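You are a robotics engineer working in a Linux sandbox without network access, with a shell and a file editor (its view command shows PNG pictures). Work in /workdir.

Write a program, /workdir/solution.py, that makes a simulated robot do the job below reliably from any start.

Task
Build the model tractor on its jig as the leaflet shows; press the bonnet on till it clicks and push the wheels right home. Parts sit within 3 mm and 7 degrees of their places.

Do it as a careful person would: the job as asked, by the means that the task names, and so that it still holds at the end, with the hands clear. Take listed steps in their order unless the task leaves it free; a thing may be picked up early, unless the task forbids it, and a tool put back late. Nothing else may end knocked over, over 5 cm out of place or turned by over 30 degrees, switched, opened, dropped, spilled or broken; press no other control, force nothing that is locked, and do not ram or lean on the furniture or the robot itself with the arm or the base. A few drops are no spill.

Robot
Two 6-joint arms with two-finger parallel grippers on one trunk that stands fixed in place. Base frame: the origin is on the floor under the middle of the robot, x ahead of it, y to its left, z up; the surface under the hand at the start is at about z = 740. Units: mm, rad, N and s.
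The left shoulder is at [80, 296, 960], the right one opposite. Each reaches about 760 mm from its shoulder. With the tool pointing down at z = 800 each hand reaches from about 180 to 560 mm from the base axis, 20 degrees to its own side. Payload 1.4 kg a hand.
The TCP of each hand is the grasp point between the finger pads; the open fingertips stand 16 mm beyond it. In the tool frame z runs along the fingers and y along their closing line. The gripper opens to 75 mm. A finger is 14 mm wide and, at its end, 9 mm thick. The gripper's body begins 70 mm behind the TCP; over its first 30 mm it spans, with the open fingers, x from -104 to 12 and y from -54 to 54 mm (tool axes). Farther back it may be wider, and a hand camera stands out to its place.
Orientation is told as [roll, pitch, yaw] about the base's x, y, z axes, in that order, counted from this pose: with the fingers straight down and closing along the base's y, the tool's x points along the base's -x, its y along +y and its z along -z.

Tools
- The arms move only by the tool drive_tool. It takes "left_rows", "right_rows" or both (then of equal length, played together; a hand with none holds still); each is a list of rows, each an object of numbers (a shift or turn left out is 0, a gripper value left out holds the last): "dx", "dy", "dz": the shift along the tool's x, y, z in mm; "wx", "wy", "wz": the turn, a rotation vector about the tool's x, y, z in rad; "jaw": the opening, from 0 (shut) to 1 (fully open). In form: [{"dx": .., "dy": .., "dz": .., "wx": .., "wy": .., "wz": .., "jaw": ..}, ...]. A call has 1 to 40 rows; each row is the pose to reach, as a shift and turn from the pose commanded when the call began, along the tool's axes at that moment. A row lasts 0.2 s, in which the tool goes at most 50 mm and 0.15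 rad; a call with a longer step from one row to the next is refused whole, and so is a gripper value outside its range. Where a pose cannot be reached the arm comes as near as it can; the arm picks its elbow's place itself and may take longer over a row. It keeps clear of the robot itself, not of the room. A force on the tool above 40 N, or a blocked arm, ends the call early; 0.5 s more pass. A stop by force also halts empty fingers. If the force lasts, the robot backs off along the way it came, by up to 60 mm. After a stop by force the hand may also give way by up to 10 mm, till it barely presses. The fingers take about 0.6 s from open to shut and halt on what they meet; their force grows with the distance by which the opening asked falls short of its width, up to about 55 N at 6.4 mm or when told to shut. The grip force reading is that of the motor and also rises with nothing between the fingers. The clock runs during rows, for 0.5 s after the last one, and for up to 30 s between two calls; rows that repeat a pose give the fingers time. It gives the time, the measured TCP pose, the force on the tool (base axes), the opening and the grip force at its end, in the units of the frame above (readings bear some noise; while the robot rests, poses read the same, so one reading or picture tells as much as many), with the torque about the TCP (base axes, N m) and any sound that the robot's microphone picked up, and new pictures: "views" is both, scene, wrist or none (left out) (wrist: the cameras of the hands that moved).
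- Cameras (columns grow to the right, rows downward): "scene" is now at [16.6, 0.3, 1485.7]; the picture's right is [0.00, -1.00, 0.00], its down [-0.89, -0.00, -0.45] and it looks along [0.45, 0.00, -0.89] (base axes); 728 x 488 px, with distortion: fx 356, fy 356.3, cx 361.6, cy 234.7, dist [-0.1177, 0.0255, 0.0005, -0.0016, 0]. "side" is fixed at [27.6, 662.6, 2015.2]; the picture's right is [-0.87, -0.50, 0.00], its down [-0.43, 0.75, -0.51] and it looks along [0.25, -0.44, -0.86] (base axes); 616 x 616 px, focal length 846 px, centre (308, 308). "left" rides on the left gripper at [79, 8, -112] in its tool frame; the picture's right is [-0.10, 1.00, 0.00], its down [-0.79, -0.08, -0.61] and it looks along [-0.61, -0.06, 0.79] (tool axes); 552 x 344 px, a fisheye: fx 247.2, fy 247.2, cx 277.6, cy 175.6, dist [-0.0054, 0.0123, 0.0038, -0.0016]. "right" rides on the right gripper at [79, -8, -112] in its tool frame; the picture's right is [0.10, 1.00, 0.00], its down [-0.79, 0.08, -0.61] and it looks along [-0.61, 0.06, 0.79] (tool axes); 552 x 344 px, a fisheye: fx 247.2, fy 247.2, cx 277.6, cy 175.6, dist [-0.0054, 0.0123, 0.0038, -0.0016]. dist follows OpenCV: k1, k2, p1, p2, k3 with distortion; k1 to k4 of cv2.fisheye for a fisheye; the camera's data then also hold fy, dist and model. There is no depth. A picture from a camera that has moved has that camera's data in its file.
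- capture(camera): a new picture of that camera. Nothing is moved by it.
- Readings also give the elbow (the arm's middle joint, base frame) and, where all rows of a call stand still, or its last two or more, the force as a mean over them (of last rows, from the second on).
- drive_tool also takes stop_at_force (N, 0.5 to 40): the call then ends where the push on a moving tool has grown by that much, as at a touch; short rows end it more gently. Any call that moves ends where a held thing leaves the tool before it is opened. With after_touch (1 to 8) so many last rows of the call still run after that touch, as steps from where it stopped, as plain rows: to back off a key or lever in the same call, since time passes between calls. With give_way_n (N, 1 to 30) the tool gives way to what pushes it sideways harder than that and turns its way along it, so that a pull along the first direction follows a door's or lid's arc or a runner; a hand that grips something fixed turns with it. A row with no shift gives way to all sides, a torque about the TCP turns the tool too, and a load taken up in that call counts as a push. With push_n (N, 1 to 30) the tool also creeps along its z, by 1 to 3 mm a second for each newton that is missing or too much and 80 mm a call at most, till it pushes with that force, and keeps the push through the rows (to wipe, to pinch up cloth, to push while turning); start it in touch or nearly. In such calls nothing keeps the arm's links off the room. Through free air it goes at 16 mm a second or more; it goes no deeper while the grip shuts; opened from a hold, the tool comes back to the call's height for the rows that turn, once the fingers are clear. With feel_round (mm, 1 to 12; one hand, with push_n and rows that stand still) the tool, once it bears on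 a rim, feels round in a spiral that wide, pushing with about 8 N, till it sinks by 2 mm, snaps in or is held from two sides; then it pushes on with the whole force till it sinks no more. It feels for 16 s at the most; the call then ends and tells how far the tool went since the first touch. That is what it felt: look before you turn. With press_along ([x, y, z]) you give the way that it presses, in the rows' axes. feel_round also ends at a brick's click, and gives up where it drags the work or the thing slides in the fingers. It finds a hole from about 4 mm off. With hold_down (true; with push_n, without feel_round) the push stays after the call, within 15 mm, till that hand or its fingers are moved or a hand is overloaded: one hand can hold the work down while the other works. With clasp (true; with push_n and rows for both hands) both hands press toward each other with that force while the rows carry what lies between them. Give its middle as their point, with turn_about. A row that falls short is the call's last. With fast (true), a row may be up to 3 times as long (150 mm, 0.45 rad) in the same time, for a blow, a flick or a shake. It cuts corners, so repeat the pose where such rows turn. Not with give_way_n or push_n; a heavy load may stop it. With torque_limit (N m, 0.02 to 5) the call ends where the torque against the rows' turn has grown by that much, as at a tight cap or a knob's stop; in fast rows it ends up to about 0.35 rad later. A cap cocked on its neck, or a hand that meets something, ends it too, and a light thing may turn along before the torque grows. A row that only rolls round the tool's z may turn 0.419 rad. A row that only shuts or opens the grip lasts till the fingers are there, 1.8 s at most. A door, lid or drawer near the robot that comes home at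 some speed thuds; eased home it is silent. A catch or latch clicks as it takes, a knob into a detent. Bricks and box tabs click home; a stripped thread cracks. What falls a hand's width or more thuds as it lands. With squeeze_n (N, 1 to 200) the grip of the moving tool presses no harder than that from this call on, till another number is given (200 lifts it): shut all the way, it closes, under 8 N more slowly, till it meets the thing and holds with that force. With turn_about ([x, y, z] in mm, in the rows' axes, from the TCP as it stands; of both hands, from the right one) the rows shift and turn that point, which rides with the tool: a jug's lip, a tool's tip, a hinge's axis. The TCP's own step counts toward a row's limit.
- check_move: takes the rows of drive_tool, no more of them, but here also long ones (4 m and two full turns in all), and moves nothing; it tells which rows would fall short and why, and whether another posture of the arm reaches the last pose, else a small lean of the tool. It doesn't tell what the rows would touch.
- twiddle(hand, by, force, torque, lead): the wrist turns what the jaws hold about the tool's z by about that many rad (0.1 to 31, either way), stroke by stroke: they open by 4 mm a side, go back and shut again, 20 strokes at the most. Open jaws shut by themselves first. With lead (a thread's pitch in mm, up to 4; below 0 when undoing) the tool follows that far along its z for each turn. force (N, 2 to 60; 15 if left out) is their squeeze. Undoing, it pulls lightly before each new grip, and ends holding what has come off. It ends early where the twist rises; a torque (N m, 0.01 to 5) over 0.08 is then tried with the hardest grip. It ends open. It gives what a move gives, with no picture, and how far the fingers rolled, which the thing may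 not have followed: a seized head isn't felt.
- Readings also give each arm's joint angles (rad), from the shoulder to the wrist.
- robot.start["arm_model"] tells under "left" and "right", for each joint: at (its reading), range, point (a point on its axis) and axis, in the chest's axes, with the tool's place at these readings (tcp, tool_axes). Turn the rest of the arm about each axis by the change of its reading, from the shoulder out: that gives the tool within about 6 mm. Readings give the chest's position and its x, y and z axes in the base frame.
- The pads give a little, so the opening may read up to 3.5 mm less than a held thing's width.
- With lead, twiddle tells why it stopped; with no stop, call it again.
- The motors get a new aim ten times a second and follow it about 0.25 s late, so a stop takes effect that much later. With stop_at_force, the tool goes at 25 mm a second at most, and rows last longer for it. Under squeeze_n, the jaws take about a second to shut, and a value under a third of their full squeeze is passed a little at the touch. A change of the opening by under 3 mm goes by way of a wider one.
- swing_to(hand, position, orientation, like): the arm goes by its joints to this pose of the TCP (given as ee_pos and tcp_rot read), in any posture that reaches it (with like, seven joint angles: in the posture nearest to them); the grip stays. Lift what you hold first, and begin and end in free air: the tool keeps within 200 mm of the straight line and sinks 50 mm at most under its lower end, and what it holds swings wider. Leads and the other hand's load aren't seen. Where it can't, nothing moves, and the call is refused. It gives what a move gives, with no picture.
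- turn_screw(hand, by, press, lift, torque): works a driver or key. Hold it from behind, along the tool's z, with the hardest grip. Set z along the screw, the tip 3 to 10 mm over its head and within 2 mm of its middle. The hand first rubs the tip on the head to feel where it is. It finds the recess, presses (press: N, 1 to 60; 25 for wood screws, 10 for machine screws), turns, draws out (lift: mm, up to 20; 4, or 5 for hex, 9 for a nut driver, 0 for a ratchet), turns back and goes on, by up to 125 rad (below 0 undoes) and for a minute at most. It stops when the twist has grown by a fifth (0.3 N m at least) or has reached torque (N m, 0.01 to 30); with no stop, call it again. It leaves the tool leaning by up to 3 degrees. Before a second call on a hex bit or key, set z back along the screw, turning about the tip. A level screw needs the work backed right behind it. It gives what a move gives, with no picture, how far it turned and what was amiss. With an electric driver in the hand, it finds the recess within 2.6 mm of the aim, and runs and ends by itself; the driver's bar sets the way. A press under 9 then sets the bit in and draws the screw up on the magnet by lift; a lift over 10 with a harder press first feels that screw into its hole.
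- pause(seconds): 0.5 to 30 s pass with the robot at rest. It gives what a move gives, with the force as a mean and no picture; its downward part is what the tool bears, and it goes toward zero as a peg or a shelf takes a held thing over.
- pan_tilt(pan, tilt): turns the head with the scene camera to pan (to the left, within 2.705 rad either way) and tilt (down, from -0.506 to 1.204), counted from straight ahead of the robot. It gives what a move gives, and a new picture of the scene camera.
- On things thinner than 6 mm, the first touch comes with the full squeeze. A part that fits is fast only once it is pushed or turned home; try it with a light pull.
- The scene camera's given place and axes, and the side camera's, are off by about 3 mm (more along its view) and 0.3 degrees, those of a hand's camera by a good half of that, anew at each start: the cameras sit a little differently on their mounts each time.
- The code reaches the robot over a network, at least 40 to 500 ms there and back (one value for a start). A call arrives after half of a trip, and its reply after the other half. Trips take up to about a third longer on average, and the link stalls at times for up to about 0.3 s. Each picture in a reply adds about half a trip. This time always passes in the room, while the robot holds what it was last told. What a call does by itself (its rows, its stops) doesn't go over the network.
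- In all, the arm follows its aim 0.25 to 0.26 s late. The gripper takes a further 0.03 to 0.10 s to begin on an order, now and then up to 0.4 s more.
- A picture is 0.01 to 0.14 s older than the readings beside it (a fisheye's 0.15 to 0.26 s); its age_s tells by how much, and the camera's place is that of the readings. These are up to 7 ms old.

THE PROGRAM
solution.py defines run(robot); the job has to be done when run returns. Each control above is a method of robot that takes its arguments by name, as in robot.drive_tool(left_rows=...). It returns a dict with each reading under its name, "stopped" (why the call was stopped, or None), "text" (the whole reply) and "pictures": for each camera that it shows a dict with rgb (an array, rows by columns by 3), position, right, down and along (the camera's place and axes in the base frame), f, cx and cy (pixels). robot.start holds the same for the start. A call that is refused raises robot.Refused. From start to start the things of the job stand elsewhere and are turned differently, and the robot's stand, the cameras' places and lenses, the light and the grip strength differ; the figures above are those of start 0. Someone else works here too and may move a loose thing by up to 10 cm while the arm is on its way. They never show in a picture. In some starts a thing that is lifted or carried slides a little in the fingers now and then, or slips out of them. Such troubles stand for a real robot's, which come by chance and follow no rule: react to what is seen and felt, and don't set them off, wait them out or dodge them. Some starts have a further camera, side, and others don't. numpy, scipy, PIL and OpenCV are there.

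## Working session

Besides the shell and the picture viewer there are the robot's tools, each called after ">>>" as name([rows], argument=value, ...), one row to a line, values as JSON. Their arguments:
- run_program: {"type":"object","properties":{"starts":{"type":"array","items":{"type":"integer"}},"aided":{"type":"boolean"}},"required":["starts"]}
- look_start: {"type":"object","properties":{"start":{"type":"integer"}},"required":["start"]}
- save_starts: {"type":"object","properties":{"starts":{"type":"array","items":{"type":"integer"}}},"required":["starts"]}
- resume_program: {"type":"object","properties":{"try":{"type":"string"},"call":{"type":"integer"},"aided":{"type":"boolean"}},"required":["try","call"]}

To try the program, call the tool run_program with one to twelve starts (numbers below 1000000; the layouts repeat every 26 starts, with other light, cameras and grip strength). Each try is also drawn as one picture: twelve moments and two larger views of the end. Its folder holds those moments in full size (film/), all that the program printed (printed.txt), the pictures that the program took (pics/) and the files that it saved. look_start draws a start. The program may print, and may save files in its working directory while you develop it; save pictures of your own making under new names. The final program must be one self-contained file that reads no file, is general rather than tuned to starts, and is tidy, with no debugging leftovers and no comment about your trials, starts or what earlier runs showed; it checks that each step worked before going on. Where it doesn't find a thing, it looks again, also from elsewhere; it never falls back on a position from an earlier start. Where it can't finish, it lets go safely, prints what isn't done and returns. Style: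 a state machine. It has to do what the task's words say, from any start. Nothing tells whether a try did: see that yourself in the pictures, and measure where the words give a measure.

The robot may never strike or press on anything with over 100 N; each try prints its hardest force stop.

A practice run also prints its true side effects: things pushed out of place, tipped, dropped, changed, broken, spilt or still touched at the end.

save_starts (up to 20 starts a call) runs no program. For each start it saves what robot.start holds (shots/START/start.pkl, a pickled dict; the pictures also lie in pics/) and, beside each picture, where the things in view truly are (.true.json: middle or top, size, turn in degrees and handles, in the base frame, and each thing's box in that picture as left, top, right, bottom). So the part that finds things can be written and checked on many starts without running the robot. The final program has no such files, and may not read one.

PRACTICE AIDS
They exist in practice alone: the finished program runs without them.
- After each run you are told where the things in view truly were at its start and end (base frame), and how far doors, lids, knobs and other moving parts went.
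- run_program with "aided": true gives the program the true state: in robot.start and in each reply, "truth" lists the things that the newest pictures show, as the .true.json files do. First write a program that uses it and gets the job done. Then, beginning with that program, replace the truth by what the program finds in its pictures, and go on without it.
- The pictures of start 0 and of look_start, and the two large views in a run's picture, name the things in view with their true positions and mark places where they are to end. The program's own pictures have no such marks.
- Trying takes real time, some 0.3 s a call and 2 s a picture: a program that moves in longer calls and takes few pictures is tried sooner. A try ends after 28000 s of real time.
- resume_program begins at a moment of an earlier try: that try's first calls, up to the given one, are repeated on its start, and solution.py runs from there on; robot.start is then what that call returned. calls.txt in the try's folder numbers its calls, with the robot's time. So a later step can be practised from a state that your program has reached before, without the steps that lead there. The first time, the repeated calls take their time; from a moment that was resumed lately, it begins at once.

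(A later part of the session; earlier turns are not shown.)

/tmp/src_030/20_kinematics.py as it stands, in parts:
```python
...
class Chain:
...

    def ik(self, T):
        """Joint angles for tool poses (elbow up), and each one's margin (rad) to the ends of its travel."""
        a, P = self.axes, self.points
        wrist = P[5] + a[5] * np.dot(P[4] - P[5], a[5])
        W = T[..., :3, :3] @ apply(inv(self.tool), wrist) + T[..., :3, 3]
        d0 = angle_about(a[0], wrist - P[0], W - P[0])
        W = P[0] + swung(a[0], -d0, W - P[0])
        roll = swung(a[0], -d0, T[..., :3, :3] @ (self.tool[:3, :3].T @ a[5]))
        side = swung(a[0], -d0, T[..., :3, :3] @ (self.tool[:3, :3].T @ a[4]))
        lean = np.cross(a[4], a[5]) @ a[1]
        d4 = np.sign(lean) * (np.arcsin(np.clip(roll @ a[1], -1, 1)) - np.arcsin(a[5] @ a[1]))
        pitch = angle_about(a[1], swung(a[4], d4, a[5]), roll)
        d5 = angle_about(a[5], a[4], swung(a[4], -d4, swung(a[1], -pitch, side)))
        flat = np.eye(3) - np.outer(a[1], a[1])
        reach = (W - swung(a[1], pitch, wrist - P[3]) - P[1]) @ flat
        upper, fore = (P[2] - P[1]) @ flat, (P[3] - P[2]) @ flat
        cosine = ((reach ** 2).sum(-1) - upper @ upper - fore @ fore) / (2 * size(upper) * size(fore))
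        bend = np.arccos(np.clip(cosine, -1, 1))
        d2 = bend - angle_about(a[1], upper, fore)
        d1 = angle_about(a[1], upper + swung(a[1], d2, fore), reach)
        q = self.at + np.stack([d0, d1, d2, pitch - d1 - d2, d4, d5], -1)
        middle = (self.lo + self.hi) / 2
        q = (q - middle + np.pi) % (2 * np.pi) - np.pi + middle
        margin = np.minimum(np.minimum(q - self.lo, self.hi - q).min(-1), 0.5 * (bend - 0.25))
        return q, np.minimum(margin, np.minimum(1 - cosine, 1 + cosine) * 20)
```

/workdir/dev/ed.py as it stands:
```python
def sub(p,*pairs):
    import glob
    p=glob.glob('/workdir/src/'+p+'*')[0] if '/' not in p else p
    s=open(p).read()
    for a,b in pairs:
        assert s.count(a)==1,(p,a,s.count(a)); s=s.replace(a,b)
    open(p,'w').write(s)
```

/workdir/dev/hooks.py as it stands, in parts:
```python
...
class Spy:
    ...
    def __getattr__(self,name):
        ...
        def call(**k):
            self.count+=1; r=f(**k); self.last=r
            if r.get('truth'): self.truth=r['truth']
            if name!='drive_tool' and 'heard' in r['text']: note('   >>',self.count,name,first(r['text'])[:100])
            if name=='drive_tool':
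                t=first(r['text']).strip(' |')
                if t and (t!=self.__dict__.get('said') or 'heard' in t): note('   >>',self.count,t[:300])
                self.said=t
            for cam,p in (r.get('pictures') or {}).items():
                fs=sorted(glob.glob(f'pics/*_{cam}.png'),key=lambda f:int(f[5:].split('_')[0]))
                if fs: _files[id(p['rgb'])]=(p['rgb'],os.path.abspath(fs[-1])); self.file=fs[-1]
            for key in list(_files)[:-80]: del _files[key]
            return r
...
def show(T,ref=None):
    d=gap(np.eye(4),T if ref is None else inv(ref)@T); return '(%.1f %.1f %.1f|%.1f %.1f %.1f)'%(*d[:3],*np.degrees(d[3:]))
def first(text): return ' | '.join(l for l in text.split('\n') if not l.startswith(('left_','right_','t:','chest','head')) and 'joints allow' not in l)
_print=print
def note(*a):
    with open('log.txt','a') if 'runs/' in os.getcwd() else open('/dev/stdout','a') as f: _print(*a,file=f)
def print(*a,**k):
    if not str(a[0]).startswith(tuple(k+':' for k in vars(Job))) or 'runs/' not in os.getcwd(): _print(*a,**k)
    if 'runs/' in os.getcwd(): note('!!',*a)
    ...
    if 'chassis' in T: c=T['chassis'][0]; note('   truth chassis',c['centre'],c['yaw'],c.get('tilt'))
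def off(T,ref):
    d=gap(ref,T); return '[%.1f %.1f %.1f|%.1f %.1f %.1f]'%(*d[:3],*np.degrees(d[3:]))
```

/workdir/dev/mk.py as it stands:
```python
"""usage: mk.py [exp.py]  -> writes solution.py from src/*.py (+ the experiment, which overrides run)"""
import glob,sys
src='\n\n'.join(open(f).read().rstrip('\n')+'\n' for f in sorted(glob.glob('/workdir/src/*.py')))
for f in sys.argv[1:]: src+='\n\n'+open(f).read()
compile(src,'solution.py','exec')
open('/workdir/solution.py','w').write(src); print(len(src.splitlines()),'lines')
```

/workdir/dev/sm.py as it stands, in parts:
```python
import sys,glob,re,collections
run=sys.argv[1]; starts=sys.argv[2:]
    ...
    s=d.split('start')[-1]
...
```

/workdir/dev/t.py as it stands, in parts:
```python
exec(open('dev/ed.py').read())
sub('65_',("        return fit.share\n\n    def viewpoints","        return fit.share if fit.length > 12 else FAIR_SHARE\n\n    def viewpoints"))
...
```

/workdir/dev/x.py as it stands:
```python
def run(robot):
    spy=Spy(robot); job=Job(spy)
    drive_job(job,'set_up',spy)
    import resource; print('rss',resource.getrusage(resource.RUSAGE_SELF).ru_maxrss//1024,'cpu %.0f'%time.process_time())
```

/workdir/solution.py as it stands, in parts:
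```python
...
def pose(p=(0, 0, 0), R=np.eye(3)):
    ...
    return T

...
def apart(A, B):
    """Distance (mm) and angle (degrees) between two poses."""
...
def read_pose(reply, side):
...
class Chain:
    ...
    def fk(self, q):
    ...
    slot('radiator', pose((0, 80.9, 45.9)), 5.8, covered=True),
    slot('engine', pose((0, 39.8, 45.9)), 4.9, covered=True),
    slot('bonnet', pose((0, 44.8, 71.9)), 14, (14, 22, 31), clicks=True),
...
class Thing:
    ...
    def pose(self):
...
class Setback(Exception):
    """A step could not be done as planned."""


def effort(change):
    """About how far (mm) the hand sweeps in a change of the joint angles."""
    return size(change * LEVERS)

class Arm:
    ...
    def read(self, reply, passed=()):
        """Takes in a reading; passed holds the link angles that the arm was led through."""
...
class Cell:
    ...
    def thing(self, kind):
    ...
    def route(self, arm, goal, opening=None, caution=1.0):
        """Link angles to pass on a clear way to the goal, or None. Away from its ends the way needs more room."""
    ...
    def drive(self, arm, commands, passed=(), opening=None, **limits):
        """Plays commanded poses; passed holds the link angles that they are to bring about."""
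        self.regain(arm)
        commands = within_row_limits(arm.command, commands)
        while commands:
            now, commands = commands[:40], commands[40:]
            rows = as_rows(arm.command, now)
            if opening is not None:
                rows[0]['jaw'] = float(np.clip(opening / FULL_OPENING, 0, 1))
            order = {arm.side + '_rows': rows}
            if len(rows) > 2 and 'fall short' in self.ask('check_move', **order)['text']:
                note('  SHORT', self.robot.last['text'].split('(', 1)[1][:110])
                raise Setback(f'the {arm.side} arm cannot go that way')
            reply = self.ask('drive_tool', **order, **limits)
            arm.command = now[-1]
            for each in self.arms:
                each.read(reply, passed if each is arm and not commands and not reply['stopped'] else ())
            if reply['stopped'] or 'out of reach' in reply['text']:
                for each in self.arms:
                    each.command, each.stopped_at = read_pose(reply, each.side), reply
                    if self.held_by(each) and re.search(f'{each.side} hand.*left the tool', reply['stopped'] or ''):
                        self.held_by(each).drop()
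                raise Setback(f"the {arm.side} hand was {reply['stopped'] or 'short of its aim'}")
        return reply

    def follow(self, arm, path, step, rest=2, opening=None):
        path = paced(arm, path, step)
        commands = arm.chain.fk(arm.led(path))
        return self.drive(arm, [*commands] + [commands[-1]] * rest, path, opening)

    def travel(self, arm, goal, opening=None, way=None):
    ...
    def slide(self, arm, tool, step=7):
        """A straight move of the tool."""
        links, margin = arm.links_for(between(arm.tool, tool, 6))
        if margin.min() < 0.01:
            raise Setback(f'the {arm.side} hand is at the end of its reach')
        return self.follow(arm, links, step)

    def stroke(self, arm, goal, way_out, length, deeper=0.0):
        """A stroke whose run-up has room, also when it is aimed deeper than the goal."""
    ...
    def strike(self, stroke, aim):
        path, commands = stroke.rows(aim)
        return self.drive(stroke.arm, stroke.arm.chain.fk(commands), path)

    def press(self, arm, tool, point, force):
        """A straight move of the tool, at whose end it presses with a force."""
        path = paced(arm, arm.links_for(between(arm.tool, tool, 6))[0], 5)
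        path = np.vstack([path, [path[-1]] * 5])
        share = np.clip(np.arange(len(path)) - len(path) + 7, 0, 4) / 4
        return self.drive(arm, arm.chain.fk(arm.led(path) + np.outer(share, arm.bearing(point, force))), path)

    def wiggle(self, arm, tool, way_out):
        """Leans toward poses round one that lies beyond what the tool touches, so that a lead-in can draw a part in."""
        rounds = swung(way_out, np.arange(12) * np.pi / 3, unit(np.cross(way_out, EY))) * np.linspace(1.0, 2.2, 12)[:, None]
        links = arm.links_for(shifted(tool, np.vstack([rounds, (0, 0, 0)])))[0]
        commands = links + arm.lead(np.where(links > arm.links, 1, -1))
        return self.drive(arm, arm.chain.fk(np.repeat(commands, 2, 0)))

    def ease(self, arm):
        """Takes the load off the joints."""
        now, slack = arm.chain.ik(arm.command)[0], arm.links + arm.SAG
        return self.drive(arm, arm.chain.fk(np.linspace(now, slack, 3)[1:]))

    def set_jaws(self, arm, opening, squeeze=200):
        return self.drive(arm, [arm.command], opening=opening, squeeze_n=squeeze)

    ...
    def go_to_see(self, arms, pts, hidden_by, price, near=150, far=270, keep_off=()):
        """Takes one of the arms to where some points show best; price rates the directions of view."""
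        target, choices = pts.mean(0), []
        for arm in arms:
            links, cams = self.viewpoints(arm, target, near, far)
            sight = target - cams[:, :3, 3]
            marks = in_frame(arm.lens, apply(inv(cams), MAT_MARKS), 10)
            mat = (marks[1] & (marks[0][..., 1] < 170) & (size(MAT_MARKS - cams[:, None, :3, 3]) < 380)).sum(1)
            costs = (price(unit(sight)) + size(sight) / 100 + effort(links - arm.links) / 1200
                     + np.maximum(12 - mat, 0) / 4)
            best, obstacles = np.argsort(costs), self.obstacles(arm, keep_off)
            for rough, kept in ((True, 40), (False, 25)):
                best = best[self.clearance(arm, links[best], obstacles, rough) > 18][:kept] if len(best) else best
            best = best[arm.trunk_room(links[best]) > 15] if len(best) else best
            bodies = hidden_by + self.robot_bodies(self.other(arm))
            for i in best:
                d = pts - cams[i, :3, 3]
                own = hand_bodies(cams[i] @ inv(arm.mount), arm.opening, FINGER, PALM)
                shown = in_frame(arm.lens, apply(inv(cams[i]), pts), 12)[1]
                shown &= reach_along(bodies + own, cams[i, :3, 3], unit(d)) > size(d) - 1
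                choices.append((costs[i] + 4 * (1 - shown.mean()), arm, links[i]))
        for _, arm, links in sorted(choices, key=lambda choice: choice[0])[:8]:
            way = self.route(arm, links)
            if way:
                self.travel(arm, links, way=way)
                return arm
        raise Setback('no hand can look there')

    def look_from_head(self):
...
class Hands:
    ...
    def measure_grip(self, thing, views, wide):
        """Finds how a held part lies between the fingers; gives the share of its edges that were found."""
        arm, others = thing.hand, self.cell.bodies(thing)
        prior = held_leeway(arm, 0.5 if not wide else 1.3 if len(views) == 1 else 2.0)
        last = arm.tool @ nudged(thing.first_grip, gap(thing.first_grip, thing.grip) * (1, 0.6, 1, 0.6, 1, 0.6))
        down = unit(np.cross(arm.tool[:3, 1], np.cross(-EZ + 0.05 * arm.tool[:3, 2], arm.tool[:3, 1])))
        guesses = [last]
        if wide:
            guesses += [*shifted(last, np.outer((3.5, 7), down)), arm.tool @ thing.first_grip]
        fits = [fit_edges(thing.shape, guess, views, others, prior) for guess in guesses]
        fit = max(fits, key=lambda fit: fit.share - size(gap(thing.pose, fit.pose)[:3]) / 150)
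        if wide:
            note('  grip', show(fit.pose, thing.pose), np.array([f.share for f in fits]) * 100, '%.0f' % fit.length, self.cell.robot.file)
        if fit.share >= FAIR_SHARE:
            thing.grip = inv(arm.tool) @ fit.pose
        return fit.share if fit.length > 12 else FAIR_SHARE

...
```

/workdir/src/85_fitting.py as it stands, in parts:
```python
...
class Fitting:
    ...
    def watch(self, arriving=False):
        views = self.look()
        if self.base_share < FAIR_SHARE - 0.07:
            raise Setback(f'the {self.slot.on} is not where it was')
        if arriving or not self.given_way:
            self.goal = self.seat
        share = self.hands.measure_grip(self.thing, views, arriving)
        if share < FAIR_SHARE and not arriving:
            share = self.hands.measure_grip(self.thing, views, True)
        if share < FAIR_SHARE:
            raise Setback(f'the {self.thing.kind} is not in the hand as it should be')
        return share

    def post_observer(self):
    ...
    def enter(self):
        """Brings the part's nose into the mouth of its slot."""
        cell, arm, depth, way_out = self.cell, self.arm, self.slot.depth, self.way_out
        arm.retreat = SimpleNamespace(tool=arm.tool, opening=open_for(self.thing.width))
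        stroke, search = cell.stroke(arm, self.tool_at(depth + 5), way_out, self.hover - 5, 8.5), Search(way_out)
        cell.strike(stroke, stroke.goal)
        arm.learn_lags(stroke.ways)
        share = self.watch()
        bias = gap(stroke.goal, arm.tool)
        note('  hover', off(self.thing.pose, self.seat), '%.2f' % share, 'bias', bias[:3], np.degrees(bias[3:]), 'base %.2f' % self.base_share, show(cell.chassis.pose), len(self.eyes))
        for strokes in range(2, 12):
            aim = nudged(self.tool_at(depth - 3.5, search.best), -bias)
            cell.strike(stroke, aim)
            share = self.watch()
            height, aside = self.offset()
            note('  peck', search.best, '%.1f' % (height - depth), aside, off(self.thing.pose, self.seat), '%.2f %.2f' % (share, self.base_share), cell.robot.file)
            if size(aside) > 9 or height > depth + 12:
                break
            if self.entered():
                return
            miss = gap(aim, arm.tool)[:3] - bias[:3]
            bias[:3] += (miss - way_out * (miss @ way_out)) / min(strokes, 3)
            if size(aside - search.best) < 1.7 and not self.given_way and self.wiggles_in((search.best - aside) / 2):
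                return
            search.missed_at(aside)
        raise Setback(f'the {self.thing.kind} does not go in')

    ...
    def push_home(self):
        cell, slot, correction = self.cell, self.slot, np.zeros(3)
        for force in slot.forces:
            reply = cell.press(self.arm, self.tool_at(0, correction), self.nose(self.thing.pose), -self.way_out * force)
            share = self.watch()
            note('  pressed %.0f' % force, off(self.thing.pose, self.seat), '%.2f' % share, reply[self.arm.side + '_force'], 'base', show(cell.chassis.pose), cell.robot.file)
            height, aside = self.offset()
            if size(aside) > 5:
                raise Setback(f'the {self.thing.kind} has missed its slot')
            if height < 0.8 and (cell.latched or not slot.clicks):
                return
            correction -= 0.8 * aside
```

```bash
cd /workdir; python3 - <<'E'
exec(open('dev/ed.py').read())
sub('47_',("pose((0, 39.8, 45.9)), 4.9","pose((0, 39.8, 46.7)), 4.7"))
sub('60_',('''    """A step could not be done as planned."""
''','''    """A step could not be done as planned."""


class NoWay(Setback):
    """A move was not begun, since the arm could not have made it."""
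'''))
sub('65_',
("raise Setback(f'the {arm.side} arm cannot go that way')","raise NoWay(f'the {arm.side} arm cannot go that way')"),
("""            if reply['stopped'] or 'out of reach' in reply['text']:
""","""            distance, angle = apart(arm.command, read_pose(reply, arm.side))
            if reply['stopped'] or 'out of reach' in reply['text'] or (not commands and (distance > 45 or angle > 9)):
"""),
('''at whose end it presses with a force."""''','''at whose end it presses with a force for a moment."""'''),
("""        path = np.vstack([path, [path[-1]] * 5])
        share = np.clip(np.arange(len(path)) - len(path) + 7, 0, 4) / 4
        return self.drive(""","""        path = np.vstack([path, [path[-1]] * 13])
        share = np.interp(np.arange(-len(path), 0), (-15, -11, -6, -1), (0, 1, 1, 0))
        self.drive("""),
("""            way = self.route(arm, links)
            if way:
                self.travel(arm, links, way=way)
                return arm
""","""            way = self.route(arm, links)
            if way:
                with suppress(NoWay):
                    self.travel(arm, links, way=way)
                    return arm
"""),
("""f"the {arm.side} hand was {reply['stopped'] or 'short of its aim'}")
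        return reply
""","""f"the {arm.side} hand was {reply['stopped'] or 'short of its aim'}")
"""),
("return self.drive(arm, [*commands]","self.drive(arm, [*commands]"),
("return self.follow(arm, links, step)","self.follow(arm, links, step)"),
("return self.drive(stroke.arm","self.drive(stroke.arm"),
("return self.drive(arm, arm.chain.fk(np.repeat","self.drive(arm, arm.chain.fk(np.repeat"),
("return self.drive(arm, arm.chain.fk(np.linspace","self.drive(arm, arm.chain.fk(np.linspace"),
("return self.drive(arm, [arm.command]","self.drive(arm, [arm.command]"),
)
sub('80_',("""        if wide:
            note('  grip', show(fit.pose, thing.pose), np.array([f.share for f in fits]) * 100, '%.0f' % fit.length, self.cell.robot.file)
""","""        note('  grip', show(fit.pose, thing.pose), np.array([f.share for f in fits]) * 100, '%.0f' % fit.length, self.cell.robot.file) if wide else 0
"""))
s=open('src/85_fitting.py').read()
s=s.replace("share = self.watch()","self.watch()").replace("reply = cell.press","cell.press").replace("reply[self.arm.side + '_force']","cell.robot.force[self.arm.side]")
s=s.replace("'%.2f %.2f' % (share, self.base_share)","SHARES").replace("'%.2f' % share, 'bias'","SHARES, 'bias'").replace(" 'base %.2f' % self.base_share,","").replace("'%.2f' % share","SHARES")
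s=s.replace("""as it should be')
        return share
""","""as it should be')
        note_shares(share, self.base_share)
""")
open('src/85_fitting.py','w').write(s)
sub('dev/hooks.py',("def off(T,ref):","SHARES=''\ndef note_shares(a,b):\n    global SHARES; SHARES='%.2f %.2f'%(a,b)\ndef off(T,ref):"),
("                self.said=t\n","                self.said=t; self.force={s:r[s+'_force'] for s in ('left','right')}\n"),
("if not l.startswith(('left_','right_','t:','chest','head')) and 'joints allow' not in l)","if not l.startswith(('left_','right_','t:','chest','head')) and 'joints allow a turn' not in l)"))
open('dev/mk.py','w').write('''"""usage: mk.py [exp.py]  -> writes solution.py from src/*.py (+ the experiment, which overrides run); without: strips the notes"""
import glob,sys,re
src='\\n\\n'.join(open(f).read().rstrip('\\n')+'\\n' for f in sorted(glob.glob('/workdir/src/*.py')))
if not sys.argv[1:]: src=re.sub(r'(?m)^ *note(_\\w+)?\\(.*\\n','',src)
for f in sys.argv[1:]: src+='\\n\\n'+open(f).read()
compile(src,'solution.py','exec')
open('/workdir/solution.py','w').write(src); print(len(src.splitlines()),'lines')
''')
open('dev/lint.py','w').write('''import ast,re,builtins,collections,symtable
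src=open('/workdir/solution.py').read(); tree=ast.parse(src)
loads=collections.Counter(); 
for n in ast.walk(tree):
    if isinstance(n,ast.Name) and isinstance(n.ctx,ast.Load): loads[n.id]+=1
    if isinstance(n,ast.Attribute) and isinstance(n.ctx,ast.Load): loads[n.attr]+=1
    if isinstance(n,ast.Constant) and isinstance(n.value,str): loads[n.value]+=1
for n in ast.walk(tree):
    if isinstance(n,(ast.FunctionDef,ast.ClassDef)) and not loads[n.name] and not n.name.startswith('__'): print('unused def',n.name,n.lineno)
    if isinstance(n,ast.alias) and not loads[n.asname or n.name]: print('unused import',n.name)
    if isinstance(n,ast.Attribute) and isinstance(n.ctx,ast.Store) and not loads[n.attr]: print('unused attr',n.attr,n.lineno)
    if isinstance(n,ast.keyword) and n.arg and not loads[n.arg] and 0: print('kw',n.arg)
    if isinstance(n,ast.FunctionDef):
        L={m.id for m in ast.walk(n) if isinstance(m,ast.Name) and isinstance(m.ctx,ast.Load)}
        S={m.id for m in ast.walk(n) if isinstance(m,ast.Name) and isinstance(m.ctx,ast.Store)}|{a.arg for a in n.args.args}
        for v in S-L-{'_','self'}: print('unused local',n.name,v,n.lineno)
top=set()
for n in tree.body:
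    for m in ([n] if isinstance(n,(ast.FunctionDef,ast.ClassDef)) else ast.walk(n)):
        if isinstance(m,(ast.FunctionDef,ast.ClassDef)): top.add(m.name)
        if isinstance(m,ast.alias): top.add(m.asname or m.name)
        if isinstance(m,ast.Name) and isinstance(m.ctx,ast.Store):
            top.add(m.id)
            if not loads[m.id] and m.id!='_': print('unused global',m.id)
def walk(t):
    for s in t.get_symbols():
        if s.is_global() and s.is_referenced() and s.get_name() not in top and not hasattr(builtins,s.get_name()): print('UNDEFINED',s.get_name(),t.get_name())
    for c in t.get_children(): walk(c)
walk(symtable.symtable(src,'s','exec'))
print('long lines',[(i+1,len(l)) for i,l in enumerate(src.split('\\n')) if len(l)>120])
''')
E
python3 dev/mk.py; python3 dev/lint.py; grep -n "polish\|fk_jacobian" solution.py; grep -n "slide(.*)\[\|= .*\.drive(\|= .*cell\.\(slide\|follow\|press\|strike\)(" solution.py
```

```text
2836 lines
unused def run 2833
unused def polish 206
long lines [(264, 123), (480, 122), (678, 121), (940, 123), (1021, 123), (1037, 129), (1056, 127), (1079, 121), (1285, 128), (1317, 123), (1384, 133), (1527, 126), (1559, 128), (1631, 124), (1827, 130), (1864, 122), (1926, 123), (1980, 127), (2069, 130), (2104, 123), (2134, 127), (2186, 133), (2187, 123), (2209, 141), (2214, 131), (2216, 121), (2274, 126), (2412, 125), (2458, 124), (2465, 127), (2495, 121)]
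201:    def fk_jacobian(self, q):
206:    def polish(self, goal, q, rounds=4):
209:            T, J = self.fk_jacobian(q)
```

```bash
cd /workdir; python3 - <<'E'
import re
s=open('src/20_kinematics.py').read()
a=s.index("    def fk_jacobian"); b=s.index("    def ik(self, T)")
open('src/20_kinematics.py','w').write(s[:a]+s[b:])
E
python3 dev/mk.py; python3 dev/lint.py | grep -v long; python3 dev/mk.py dev/hooks.py dev/x.py; df -h /workdir | tail -1; du -sh runs
```

```text
2824 lines
unused def run 2821
2949 lines
/dev/vda        252G  5.8G   76G   8% /
4.1G	runs
```

>>> run_program(starts=[104,105,106,119,120,121,122,124,125,126], aided=true)

```text
start 104: the program ran to its end; ended at 1300 s after 700 calls; force stops 0; side effects: none; picture: runs/034_start104/film.png
truly, at the start (base frame, mm): engine block middle [315.0, 376.0, 761.0], turned 39.0 degrees; radiator middle [581.0, 125.0, 770.0], turned 112.0 degrees; exhaust stack middle [475.0, 210.0, 776.0], turned -90.0 degrees; steering wheel middle [506.0, 369.0, 747.0], turned -12.0 degrees; tractor seat middle [282.0, 250.0, 759.0], turned 35.0 degrees; mudguard middle [570.0, 284.0, 759.0], turned -148.0 degrees; big rear wheel middle [340.0, -140.0, 791.0], turned -90.0 degrees; small front wheel middle [555.0, -85.0, 774.0], turned -90.0 degrees; mudguard middle [570.0, 193.0, 759.0], turned -140.0 degrees; big rear wheel middle [440.0, -200.0, 791.0], turned -90.0 degrees; small front wheel middle [555.0, -180.0, 774.0], turned -90.0 degrees; bonnet middle [384.0, 347.0, 766.0], turned 93.0 degrees; tractor chassis middle [420.0, 50.0, 816.0], turned -90.0 degrees; tractor kit board middle [455.0, 50.0, 769.0], turned -90.0 degrees
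truly, at the end (base frame, mm): engine block middle [420.0, 90.0, 811.0], turned -90.0 degrees; radiator middle [420.0, 130.0, 816.0], turned 90.0 degrees; exhaust stack middle [421.0, 112.0, 870.0], turned -101.0 degrees; steering wheel middle [421.0, 34.0, 850.0], turned 154.0 degrees; tractor seat middle [421.0, -7.0, 833.0], turned -90.0 degrees; mudguard middle [458.0, -5.0, 829.0], turned -90.0 degrees; big rear wheel middle [373.0, -6.0, 800.0], turned -90.0 degrees; small front wheel middle [461.0, 120.0, 782.0], turned -90.0 degrees; mudguard middle [384.0, -6.0, 829.0], turned 90.0 degrees; big rear wheel middle [468.0, -5.0, 800.0], turned -90.0 degrees; small front wheel middle [379.0, 119.0, 782.0], turned -90.0 degrees; bonnet middle [420.0, 95.0, 838.0], turned -89.0 degrees
the tractor is built
rss 284 cpu 200

start 105: the program ran to its end; ended at 1314 s after 746 calls; force stops 0; side effects: none; picture: runs/034_start105/film.png
truly, at the start (base frame, mm): engine block middle [353.0, 58.0, 765.0], turned 46.0 degrees; radiator middle [503.0, 373.0, 760.0], turned -98.0 degrees; exhaust stack middle [525.0, 160.0, 776.0], turned -90.0 degrees; steering wheel middle [545.0, 309.0, 756.0], turned -3.0 degrees; tractor seat middle [392.0, 210.0, 769.0], turned -74.0 degrees; mudguard middle [415.0, 128.0, 759.0], turned -13.0 degrees; big rear wheel middle [390.0, -190.0, 791.0], turned -90.0 degrees; small front wheel middle [605.0, -135.0, 774.0], turned -90.0 degrees; mudguard middle [553.0, -178.0, 759.0], turned 138.0 degrees; big rear wheel middle [490.0, -250.0, 791.0], turned -90.0 degrees; small front wheel middle [605.0, -230.0, 774.0], turned -90.0 degrees; bonnet middle [508.0, 221.0, 766.0], turned 12.0 degrees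; tractor chassis middle [470.0, 0.0, 816.0], turned -90.0 degrees; tractor kit board middle [505.0, 0.0, 769.0], turned -90.0 degrees
truly, at the end (base frame, mm): engine block middle [470.0, 40.0, 811.0], turned -90.0 degrees; radiator middle [470.0, 81.0, 816.0], turned 90.0 degrees; exhaust stack middle [471.0, 62.0, 870.0], turned -135.0 degrees; steering wheel middle [471.0, -16.0, 850.0], turned -86.0 degrees; tractor seat middle [471.0, -56.0, 833.0], turned -90.0 degrees; mudguard middle [508.0, -55.0, 829.0], turned -90.0 degrees; big rear wheel middle [423.0, -56.0, 800.0], turned -89.0 degrees; small front wheel middle [512.0, 70.0, 782.0], turned 91.0 degrees; mudguard middle [434.0, -56.0, 829.0], turned 90.0 degrees; big rear wheel middle [518.0, -55.0, 800.0], turned 91.0 degrees; small front wheel middle [429.0, 69.0, 782.0], turned -89.0 degrees; bonnet middle [470.0, 45.0, 838.0], turned -90.0 degrees
the tractor is built
rss 307 cpu 217

start 106: the program ran to its end; ended at 1619 s after 899 calls; force stops 0; side effects: none; picture: runs/034_start106/film.png
truly, at the start (base frame, mm): engine block middle [414.0, 368.0, 755.0], turned 98.0 degrees; radiator middle [262.0, 236.0, 760.0], turned -45.0 degrees; exhaust stack middle [475.0, 160.0, 776.0], turned -90.0 degrees; steering wheel middle [435.0, 293.0, 756.0], turned 88.0 degrees; tractor seat middle [604.0, 72.0, 769.0], turned 125.0 degrees; mudguard middle [466.0, 116.0, 759.0], turned 3.0 degrees; big rear wheel middle [340.0, -190.0, 791.0], turned -90.0 degrees; small front wheel middle [555.0, -135.0, 774.0], turned -90.0 degrees; mudguard middle [484.0, -221.0, 759.0], turned -98.0 degrees; big rear wheel middle [440.0, -250.0, 791.0], turned -90.0 degrees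; small front wheel middle [555.0, -230.0, 774.0], turned -90.0 degrees; bonnet middle [405.0, 206.0, 766.0], turned -90.0 degrees; tractor chassis middle [420.0, 0.0, 816.0], turned -90.0 degrees; tractor kit board middle [455.0, 0.0, 769.0], turned -90.0 degrees
truly, at the end (base frame, mm): engine block middle [431.0, 45.0, 811.0], turned 89.0 degrees; radiator middle [432.0, 86.0, 816.0], turned -91.0 degrees; exhaust stack middle [433.0, 67.0, 870.0], turned -45.0 degrees; steering wheel middle [430.0, -11.0, 850.0], turned 16.0 degrees; tractor seat middle [429.0, -51.0, 833.0], turned -91.0 degrees; mudguard middle [393.0, -49.0, 829.0], turned 89.0 degrees; big rear wheel middle [383.0, -49.0, 800.0], turned -91.0 degrees; small front wheel middle [391.0, 76.0, 782.0], turned -91.0 degrees; mudguard middle [466.0, -51.0, 829.0], turned -91.0 degrees; big rear wheel middle [477.0, -51.0, 800.0], turned -91.0 degrees; small front wheel middle [473.0, 74.0, 782.0], turned -91.0 degrees; bonnet middle [431.0, 50.0, 838.0], turned -90.0 degrees
the mudguard has left the left hand
the tractor is built
rss 323 cpu 230

start 119: the program ran to its end; ended at 1320 s after 734 calls; force stops 0; side effects: none; picture: runs/034_start119/film.png
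truly, at the start (base frame, mm): engine block middle [328.0, 305.0, 755.0], turned 91.0 degrees; radiator middle [522.0, 346.0, 770.0], turned -35.0 degrees; exhaust stack middle [525.0, 210.0, 776.0], turned -90.0 degrees; steering wheel middle [476.0, 368.0, 747.0], turned 164.0 degrees; tractor seat middle [571.0, 290.0, 769.0], turned -178.0 degrees; mudguard middle [593.0, 102.0, 759.0], turned 88.0 degrees; big rear wheel middle [390.0, -140.0, 791.0], turned -90.0 degrees; small front wheel middle [605.0, -85.0, 774.0], turned -90.0 degrees; mudguard middle [526.0, -91.0, 759.0], turned 42.0 degrees; big rear wheel middle [490.0, -200.0, 791.0], turned -90.0 degrees; small front wheel middle [605.0, -180.0, 774.0], turned -90.0 degrees; bonnet middle [455.0, 256.0, 766.0], turned -90.0 degrees
truly, at the end (base frame, mm): engine block middle [470.0, 89.0, 811.0], turned 90.0 degrees; radiator middle [470.0, 131.0, 816.0], turned -90.0 degrees; exhaust stack middle [471.0, 112.0, 870.0], turned -104.0 degrees; steering wheel middle [471.0, 34.0, 850.0], turned -84.0 degrees; tractor seat middle [471.0, -7.0, 833.0], turned -89.0 degrees; mudguard middle [434.0, -6.0, 829.0], turned 90.0 degrees; big rear wheel middle [424.0, -6.0, 800.0], turned -90.0 degrees; small front wheel middle [511.0, 120.0, 782.0], turned -90.0 degrees; mudguard middle [508.0, -5.0, 829.0], turned -90.0 degrees; big rear wheel middle [518.0, -5.0, 800.0], turned -89.0 degrees; small front wheel middle [429.0, 119.0, 782.0], turned -90.0 degrees; bonnet middle [470.0, 95.0, 838.0], turned -89.0 degrees
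the tractor is built
rss 293 cpu 194

start 120: the program ran to its end; ended at 2611 s after 1398 calls; force stops 0; side effects: tr guard0 on the floor; picture: runs/034_start120/film.png
truly, at the start (base frame, mm): engine block middle [314.0, 93.0, 751.0], turned 93.0 degrees; radiator middle [401.0, 291.0, 770.0], turned 135.0 degrees; exhaust stack middle [525.0, 160.0, 776.0], turned -90.0 degrees; steering wheel middle [512.0, 298.0, 756.0], turned -128.0 degrees; tractor seat middle [432.0, 363.0, 759.0], turned 109.0 degrees; mudguard middle [500.0, -149.0, 759.0], turned 165.0 degrees; big rear wheel middle [390.0, -190.0, 791.0], turned -90.0 degrees; small front wheel middle [605.0, -135.0, 774.0], turned -90.0 degrees; mudguard middle [353.0, -8.0, 759.0], turned 0.0 degrees; big rear wheel middle [490.0, -250.0, 791.0], turned -90.0 degrees; small front wheel middle [605.0, -230.0, 774.0], turned -90.0 degrees; bonnet middle [455.0, 206.0, 766.0], turned -90.0 degrees; tractor chassis middle [470.0, 0.0, 816.0], turned -90.0 degrees; tractor kit board middle [505.0, 0.0, 769.0], turned -90.0 degrees
truly, at the end (base frame, mm): engine block middle [470.0, 40.0, 811.0], turned 91.0 degrees; radiator middle [470.0, 81.0, 816.0], turned 90.0 degrees; exhaust stack middle [468.0, 62.0, 870.0], turned 12.0 degrees; steering wheel middle [470.0, -16.0, 850.0], turned -113.0 degrees; tractor seat middle [471.0, -56.0, 833.0], turned -90.0 degrees; mudguard middle [548.0, -182.0, 9.0], turned -52.0 degrees; big rear wheel middle [423.0, -55.0, 800.0], turned -90.0 degrees; small front wheel middle [429.0, 70.0, 782.0], turned -89.0 degrees; mudguard middle [434.0, -55.0, 829.0], turned 91.0 degrees; big rear wheel middle [518.0, -55.0, 800.0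], turned -90.0 degrees; small front wheel middle [510.0, 70.0, 782.0], turned 90.0 degrees; bonnet middle [470.0, 45.0, 838.0], turned -90.0 degrees
the mudguard has left the left hand
SKIP mudguard, right
the mudguard has left the left hand
the mudguard is not right home
the mudguard has left the left hand
the front wheel is not right home
the tractor is built
rss 310 cpu 360

start 121: the program ran to its end; ended at 1776 s after 772 calls; force stops 0; side effects: none; picture: runs/034_start121/film.png
truly, at the start (base frame, mm): engine block middle [354.0, 124.0, 765.0], turned -1.0 degrees; radiator middle [388.0, 287.0, 770.0], turned -73.0 degrees; exhaust stack middle [525.0, 260.0, 776.0], turned -90.0 degrees; steering wheel middle [548.0, 420.0, 747.0], turned -176.0 degrees; tractor seat middle [373.0, 404.0, 769.0], turned 86.0 degrees; mudguard middle [631.0, 139.0, 759.0], turned 176.0 degrees; big rear wheel middle [390.0, -90.0, 791.0], turned -90.0 degrees; small front wheel middle [605.0, -35.0, 774.0], turned -90.0 degrees; mudguard middle [542.0, -184.0, 759.0], turned -143.0 degrees; big rear wheel middle [490.0, -150.0, 791.0], turned -90.0 degrees; small front wheel middle [605.0, -130.0, 774.0], turned -90.0 degrees; bonnet middle [455.0, 306.0, 766.0], turned -90.0 degrees
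truly, at the end (base frame, mm): engine block middle [470.0, 139.0, 811.0], turned -90.0 degrees; radiator middle [470.0, 181.0, 816.0], turned -90.0 degrees; exhaust stack middle [471.0, 162.0, 870.0], turned -135.0 degrees; steering wheel middle [471.0, 84.0, 850.0], turned 170.0 degrees; tractor seat middle [471.0, 43.0, 833.0], turned -90.0 degrees; mudguard middle [507.0, 45.0, 829.0], turned -90.0 degrees; big rear wheel middle [424.0, 44.0, 800.0], turned -90.0 degrees; small front wheel middle [429.0, 169.0, 782.0], turned -90.0 degrees; mudguard middle [434.0, 44.0, 829.0], turned 90.0 degrees; big rear wheel middle [518.0, 45.0, 800.0], turned 90.0 degrees; small front wheel middle [511.0, 170.0, 782.0], turned -90.0 degrees; bonnet middle [470.0, 145.0, 838.0], turned -89.0 degrees
the tractor is built
rss 281 cpu 226

start 122: the program ran to its end; ended at 1522 s after 870 calls; force stops 0; side effects: none; picture: runs/034_start122/film.png
truly, at the start (base frame, mm): engine block middle [396.0, 139.0, 765.0], turned 112.0 degrees; radiator middle [381.0, 222.0, 760.0], turned 138.0 degrees; exhaust stack middle [575.0, 210.0, 776.0], turned -90.0 degrees; steering wheel middle [565.0, 327.0, 756.0], turned 83.0 degrees; tractor seat middle [489.0, 351.0, 769.0], turned -26.0 degrees; mudguard middle [683.0, 255.0, 759.0], turned -73.0 degrees; big rear wheel middle [440.0, -140.0, 791.0], turned -90.0 degrees; small front wheel middle [655.0, -85.0, 774.0], turned -90.0 degrees; mudguard middle [408.0, 32.0, 759.0], turned 122.0 degrees; big rear wheel middle [540.0, -200.0, 791.0], turned -90.0 degrees; small front wheel middle [655.0, -180.0, 774.0], turned -90.0 degrees; bonnet middle [505.0, 256.0, 766.0], turned -90.0 degrees
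truly, at the end (base frame, mm): engine block middle [520.0, 90.0, 811.0], turned 91.0 degrees; radiator middle [520.0, 131.0, 816.0], turned 90.0 degrees; exhaust stack middle [521.0, 112.0, 870.0], turned -78.0 degrees; steering wheel middle [521.0, 34.0, 850.0], turned 30.0 degrees; tractor seat middle [521.0, -6.0, 833.0], turned -90.0 degrees; mudguard middle [484.0, -5.0, 829.0], turned 90.0 degrees; big rear wheel middle [474.0, -5.0, 800.0], turned 90.0 degrees; small front wheel middle [561.0, 121.0, 782.0], turned -90.0 degrees; mudguard middle [557.0, -4.0, 829.0], turned -90.0 degrees; big rear wheel middle [568.0, -4.0, 800.0], turned -90.0 degrees; small front wheel middle [479.0, 120.0, 782.0], turned -90.0 degrees; bonnet middle [520.0, 95.0, 838.0], turned -90.0 degrees
the front wheel is not right home
the tractor is built
rss 315 cpu 188

start 124: the program ran to its end; ended at 1323 s after 717 calls; force stops 1, the hardest at 40 N; side effects: none; picture: runs/034_start124/film.png
truly, at the start (base frame, mm): engine block middle [209.0, 17.0, 751.0], turned -77.0 degrees; radiator middle [455.0, 476.0, 760.0], turned 40.0 degrees; exhaust stack middle [425.0, 260.0, 776.0], turned -90.0 degrees; steering wheel middle [512.0, 439.0, 746.0], turned -112.0 degrees; tractor seat middle [263.0, 301.0, 769.0], turned 98.0 degrees; mudguard middle [571.0, -68.0, 758.0], turned 95.0 degrees; big rear wheel middle [290.0, -90.0, 791.0], turned -90.0 degrees; small front wheel middle [505.0, -35.0, 774.0], turned -90.0 degrees; mudguard middle [449.0, -54.0, 759.0], turned -20.0 degrees; big rear wheel middle [390.0, -150.0, 791.0], turned -90.0 degrees; small front wheel middle [505.0, -130.0, 774.0], turned -90.0 degrees; bonnet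 middle [347.0, 367.0, 766.0], turned -81.0 degrees; tractor chassis middle [370.0, 100.0, 816.0], turned -90.0 degrees; tractor kit board middle [405.0, 100.0, 769.0], turned -90.0 degrees
truly, at the end (base frame, mm): engine block middle [370.0, 140.0, 811.0], turned 90.0 degrees; radiator middle [370.0, 181.0, 816.0], turned -90.0 degrees; exhaust stack middle [372.0, 162.0, 870.0], turned -132.0 degrees; steering wheel middle [371.0, 85.0, 850.0], turned 30.0 degrees; tractor seat middle [371.0, 44.0, 833.0], turned -90.0 degrees; mudguard middle [334.0, 46.0, 829.0], turned 90.0 degrees; big rear wheel middle [324.0, 45.0, 800.0], turned -90.0 degrees; small front wheel middle [413.0, 171.0, 782.0], turned -90.0 degrees; mudguard middle [408.0, 46.0, 829.0], turned -90.0 degrees; big rear wheel middle [418.0, 46.0, 800.0], turned 84.0 degrees; small front wheel middle [330.0, 170.0, 782.0], turned 93.0 degrees; bonnet middle [371.0, 146.0, 838.0], turned -90.0 degrees; tractor chassis middle [371.0, 101.0, 816.0], turned -90.0 degrees
the tractor is built
rss 281 cpu 195

start 125: the program ran to its end; ended at 1326 s after 668 calls; force stops 0; side effects: none; picture: runs/034_start125/film.png
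truly, at the start (base frame, mm): engine block middle [462.0, 203.0, 765.0], turned -102.0 degrees; radiator middle [561.0, 271.0, 770.0], turned -141.0 degrees; exhaust stack middle [425.0, 160.0, 776.0], turned -90.0 degrees; steering wheel middle [392.0, 285.0, 756.0], turned -90.0 degrees; tractor seat middle [552.0, 89.0, 769.0], turned -74.0 degrees; mudguard middle [238.0, 296.0, 757.0], turned -91.0 degrees; big rear wheel middle [290.0, -190.0, 791.0], turned -90.0 degrees; small front wheel middle [505.0, -135.0, 774.0], turned -90.0 degrees; mudguard middle [490.0, 25.0, 759.0], turned -43.0 degrees; big rear wheel middle [390.0, -250.0, 791.0], turned -90.0 degrees; small front wheel middle [505.0, -230.0, 774.0], turned -90.0 degrees; bonnet middle [340.0, 178.0, 766.0], turned 17.0 degrees; tractor chassis middle [370.0, 0.0, 816.0], turned -90.0 degrees; tractor kit board middle [405.0, 0.0, 769.0], turned -90.0 degrees
truly, at the end (base frame, mm): engine block middle [370.0, 41.0, 811.0], turned 90.0 degrees; radiator middle [370.0, 81.0, 816.0], turned 90.0 degrees; exhaust stack middle [371.0, 63.0, 870.0], turned -101.0 degrees; steering wheel middle [371.0, -15.0, 850.0], turned -82.0 degrees; tractor seat middle [371.0, -56.0, 833.0], turned -90.0 degrees; mudguard middle [334.0, -55.0, 829.0], turned 90.0 degrees; big rear wheel middle [324.0, -55.0, 800.0], turned -90.0 degrees; small front wheel middle [411.0, 71.0, 782.0], turned -90.0 degrees; mudguard middle [407.0, -55.0, 829.0], turned -90.0 degrees; big rear wheel middle [418.0, -54.0, 800.0], turned -90.0 degrees; small front wheel middle [329.0, 70.0, 782.0], turned -90.0 degrees; bonnet middle [370.0, 46.0, 838.0], turned -90.0 degrees
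the tractor is built
rss 312 cpu 190

start 126: the program ran to its end; ended at 1342 s after 692 calls; force stops 0; side effects: none; picture: runs/034_start126/film.png
truly, at the start (base frame, mm): engine block middle [289.0, 408.0, 755.0], turned -135.0 degrees; radiator middle [534.0, 80.0, 770.0], turned -131.0 degrees; exhaust stack middle [475.0, 210.0, 776.0], turned -90.0 degrees; steering wheel middle [479.0, 282.0, 756.0], turned 101.0 degrees; tractor seat middle [408.0, 350.0, 769.0], turned -132.0 degrees; mudguard middle [516.0, 392.0, 749.0], turned -176.0 degrees; big rear wheel middle [340.0, -140.0, 791.0], turned -90.0 degrees; small front wheel middle [555.0, -85.0, 774.0], turned -90.0 degrees; mudguard middle [595.0, 69.0, 759.0], turned -67.0 degrees; big rear wheel middle [440.0, -200.0, 791.0], turned -90.0 degrees; small front wheel middle [555.0, -180.0, 774.0], turned -90.0 degrees; bonnet middle [405.0, 256.0, 766.0], turned -90.0 degrees; tractor chassis middle [420.0, 50.0, 816.0], turned -90.0 degrees; tractor kit board middle [455.0, 50.0, 769.0], turned -90.0 degrees
truly, at the end (base frame, mm): engine block middle [420.0, 90.0, 811.0], turned -90.0 degrees; radiator middle [420.0, 130.0, 816.0], turned 90.0 degrees; exhaust stack middle [421.0, 111.0, 870.0], turned -104.0 degrees; steering wheel middle [420.0, 33.0, 850.0], turned 30.0 degrees; tractor seat middle [421.0, -7.0, 833.0], turned -90.0 degrees; mudguard middle [457.0, -5.0, 829.0], turned -90.0 degrees; big rear wheel middle [374.0, -6.0, 800.0], turned 90.0 degrees; small front wheel middle [461.0, 120.0, 782.0], turned -90.0 degrees; mudguard middle [384.0, -6.0, 829.0], turned 90.0 degrees; big rear wheel middle [468.0, -5.0, 800.0], turned -89.0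 degrees; small front wheel middle [379.0, 119.0, 782.0], turned -89.0 degrees; bonnet middle [420.0, 94.0, 838.0], turned -90.0 degrees
the tractor is built
rss 285 cpu 212
```

```bash
cd /workdir; python3 dev/sm.py 034
```

```text
== 104
  pecks rad:1 eng:2 bon:3 exh:2 sea:1 stew:4 mudr:2 mudl:1 frowr:1 frowl:3 reawr:1 reawl:1
   432  mudguard, left | !! take: the left hand does not get to its place
   696   | !! the tractor is built
   696   | !! rss 284 cpu 200
== 105
  pecks rad:1 eng:2 bon:3 exh:9 sea:1 stew:1 mudr:2 mudl:5 frowr:1 frowl:3 reawr:2 reawl:2
   742   | !! the tractor is built
   742   | !! rss 307 cpu 217
== 106
  pecks rad:2 eng:1 bon:3 exh:16 sea:1 stew:1 mudr:2 mudl:1 frowr:2 frowl:2 reawr:1 reawl:1
   39  radiator | !! examine: the radiator is not where it seemed to be
   460  mudguard, right | >> the left forearm leant on something, up to 6 N
   546  mudguard, left | !! take: the left hand does not get to its place
   593  mudguard, left | !! enter: the mudguard is not in the hand as it should be
   614  mudguard, left | >> stopped in row 26 (left hand): the held thing left the tool; the commanded pose is now the measured one
   614  mudguard, left | !! the mudguard has left the left hand
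   614  mudguard, left | !! insert: the left hand was stopped in row 26 (left hand): the held thing left the tool; the commanded pose is now the measured o
   894   | !! the tractor is built
   894   | !! rss 323 cpu 230
== 119
  pecks rad:1 eng:1 bon:1 exh:5 sea:1 stew:10 mudr:1 mudl:1 frowr:1 frowl:3 reawr:1 reawl:2
   295  steering wheel | !! enter: the steering wheel is not in the hand as it should be
   730   | !! the tractor is built
   730   | !! rss 293 cpu 194
== 120
  pecks rad:1 eng:2 bon:2 exh:6 sea:2 stew:3 mudr:10 mudl:8 frowr:2 frowl:4 reawr:1 reawl:1
   295  seat | !! enter: the left hand is at the end of its reach <the arm would meet the other arm>
   295  seat | !! recover: the left hand is at the end of its reach
   443  mudguard, right | !! enter: the chassis is not where it was
   508  mudguard, right | !! enter: the right hand is at the end of its reach
   519 x6 mudguard, right | !! insert: the chassis is not where it was
   656  mudguard, right | >> heard: thud | stopped in row 20 (left hand): the held thing left the tool; the commanded pose is now the measured one
   656  mudguard, right | !! the mudguard has left the left hand
   656  mudguard, right | !! recover: the left hand was stopped in row 20 (left hand): the held thing left the tool; the commanded pose is now the measured 
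   707 x2 mudguard, right | !! enter: the left hand is at the end of its reach
   724  mudguard, right | !! SKIP mudguard, right
   737  mudguard, left | >> stopped in row 20 (left hand): the held thing left the tool; the commanded pose is now the measured one
   737 x2 mudguard, left | !! the mudguard has left the left hand
   737  mudguard, left | !! take: the left hand was stopped in row 20 (left hand): the held thing left the tool; the commanded pose is now the measured one
   743  mudguard, left | !! examine: the mudguard is not where it seemed to be
   775 x2 mudguard, left | !! insert: the chassis is not where it was
   843 x3 mudguard, left | !! enter: the right hand is at the end of its reach
   975  mudguard, left | !! the mudguard is not right home
   985  mudguard, left | !! push_home: the left arm cannot go that way <the arm would meet the robot's body>
   1023  mudguard, left | >> stopped in row 35 (left hand): the held thing left the tool; the commanded pose is now the measured one
   1023  mudguard, left | !! insert: the left hand was stopped in row 35 (left hand): the held thing left the tool; the commanded pose is now the measured o
   1025  mudguard, left | >> swing_to heard: thud, thud, thud, thud
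   1055  mudguard, left | !! take: the left hand does not get to its place
   1220  front wheel, right | !! the front wheel is not right home
   1394   | !! the tractor is built
   1394   | !! rss 310 cpu 360
== 121
  pecks rad:1 eng:1 bon:6 exh:4 sea:2 stew:3 mudr:1 mudl:2 frowr:1 frowl:2 reawr:2 reawl:2
   169  bonnet | !! push_home: the bonnet has missed its slot <the arm would meet the other arm>
   381  mudguard, right | !! examine: the mudguard is not where it seemed to be
   768   | !! the tractor is built
   768   | !! rss 281 cpu 226
== 122
  pecks rad:2 eng:2 bon:5 exh:2 sea:2 stew:2 mudr:9 mudl:3 frowr:19 frowl:1 reawr:4 reawl:2
   680  front wheel, right | !! the front wheel is not right home
   866   | !! the tractor is built
   866   | !! rss 315 cpu 188
== 124
  pecks rad:2 eng:1 bon:1 exh:3 sea:1 stew:3 mudr:1 mudl:2 frowr:1 frowl:2 reawr:3 reawl:2
   91  engine | !! examine: no hand can look there
   162  bonnet | >> stops so far: 1, the hardest at 40 N | stopped in row 1 (left hand): the force on the tool passed its limit at 40 N (the readin
   162  bonnet | !! take: the left hand was stopped in row 1 (left hand): the force on the tool passed its limit at 40 N (the readings are from aft
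   168 x2 bonnet | >> stops so far: 1, the hardest at 40 N
   715   | !! the tractor is built
   715   | !! rss 281 cpu 195
== 125
  pecks rad:1 eng:1 bon:2 exh:3 sea:2 stew:2 mudr:2 mudl:1 frowr:2 frowl:2 reawr:2 reawl:1
   664   | !! the tractor is built
   664   | !! rss 312 cpu 190
== 126
  pecks rad:1 eng:1 bon:2 exh:3 sea:4 stew:2 mudr:1 mudl:1 frowr:1 frowl:1 reawr:2 reawl:1
   272  seat | !! push_home: the left arm cannot go that way <the arm would meet the other arm>
   688   | !! the tractor is built <the arm would meet the other arm>
   688   | !! rss 285 cpu 212
```

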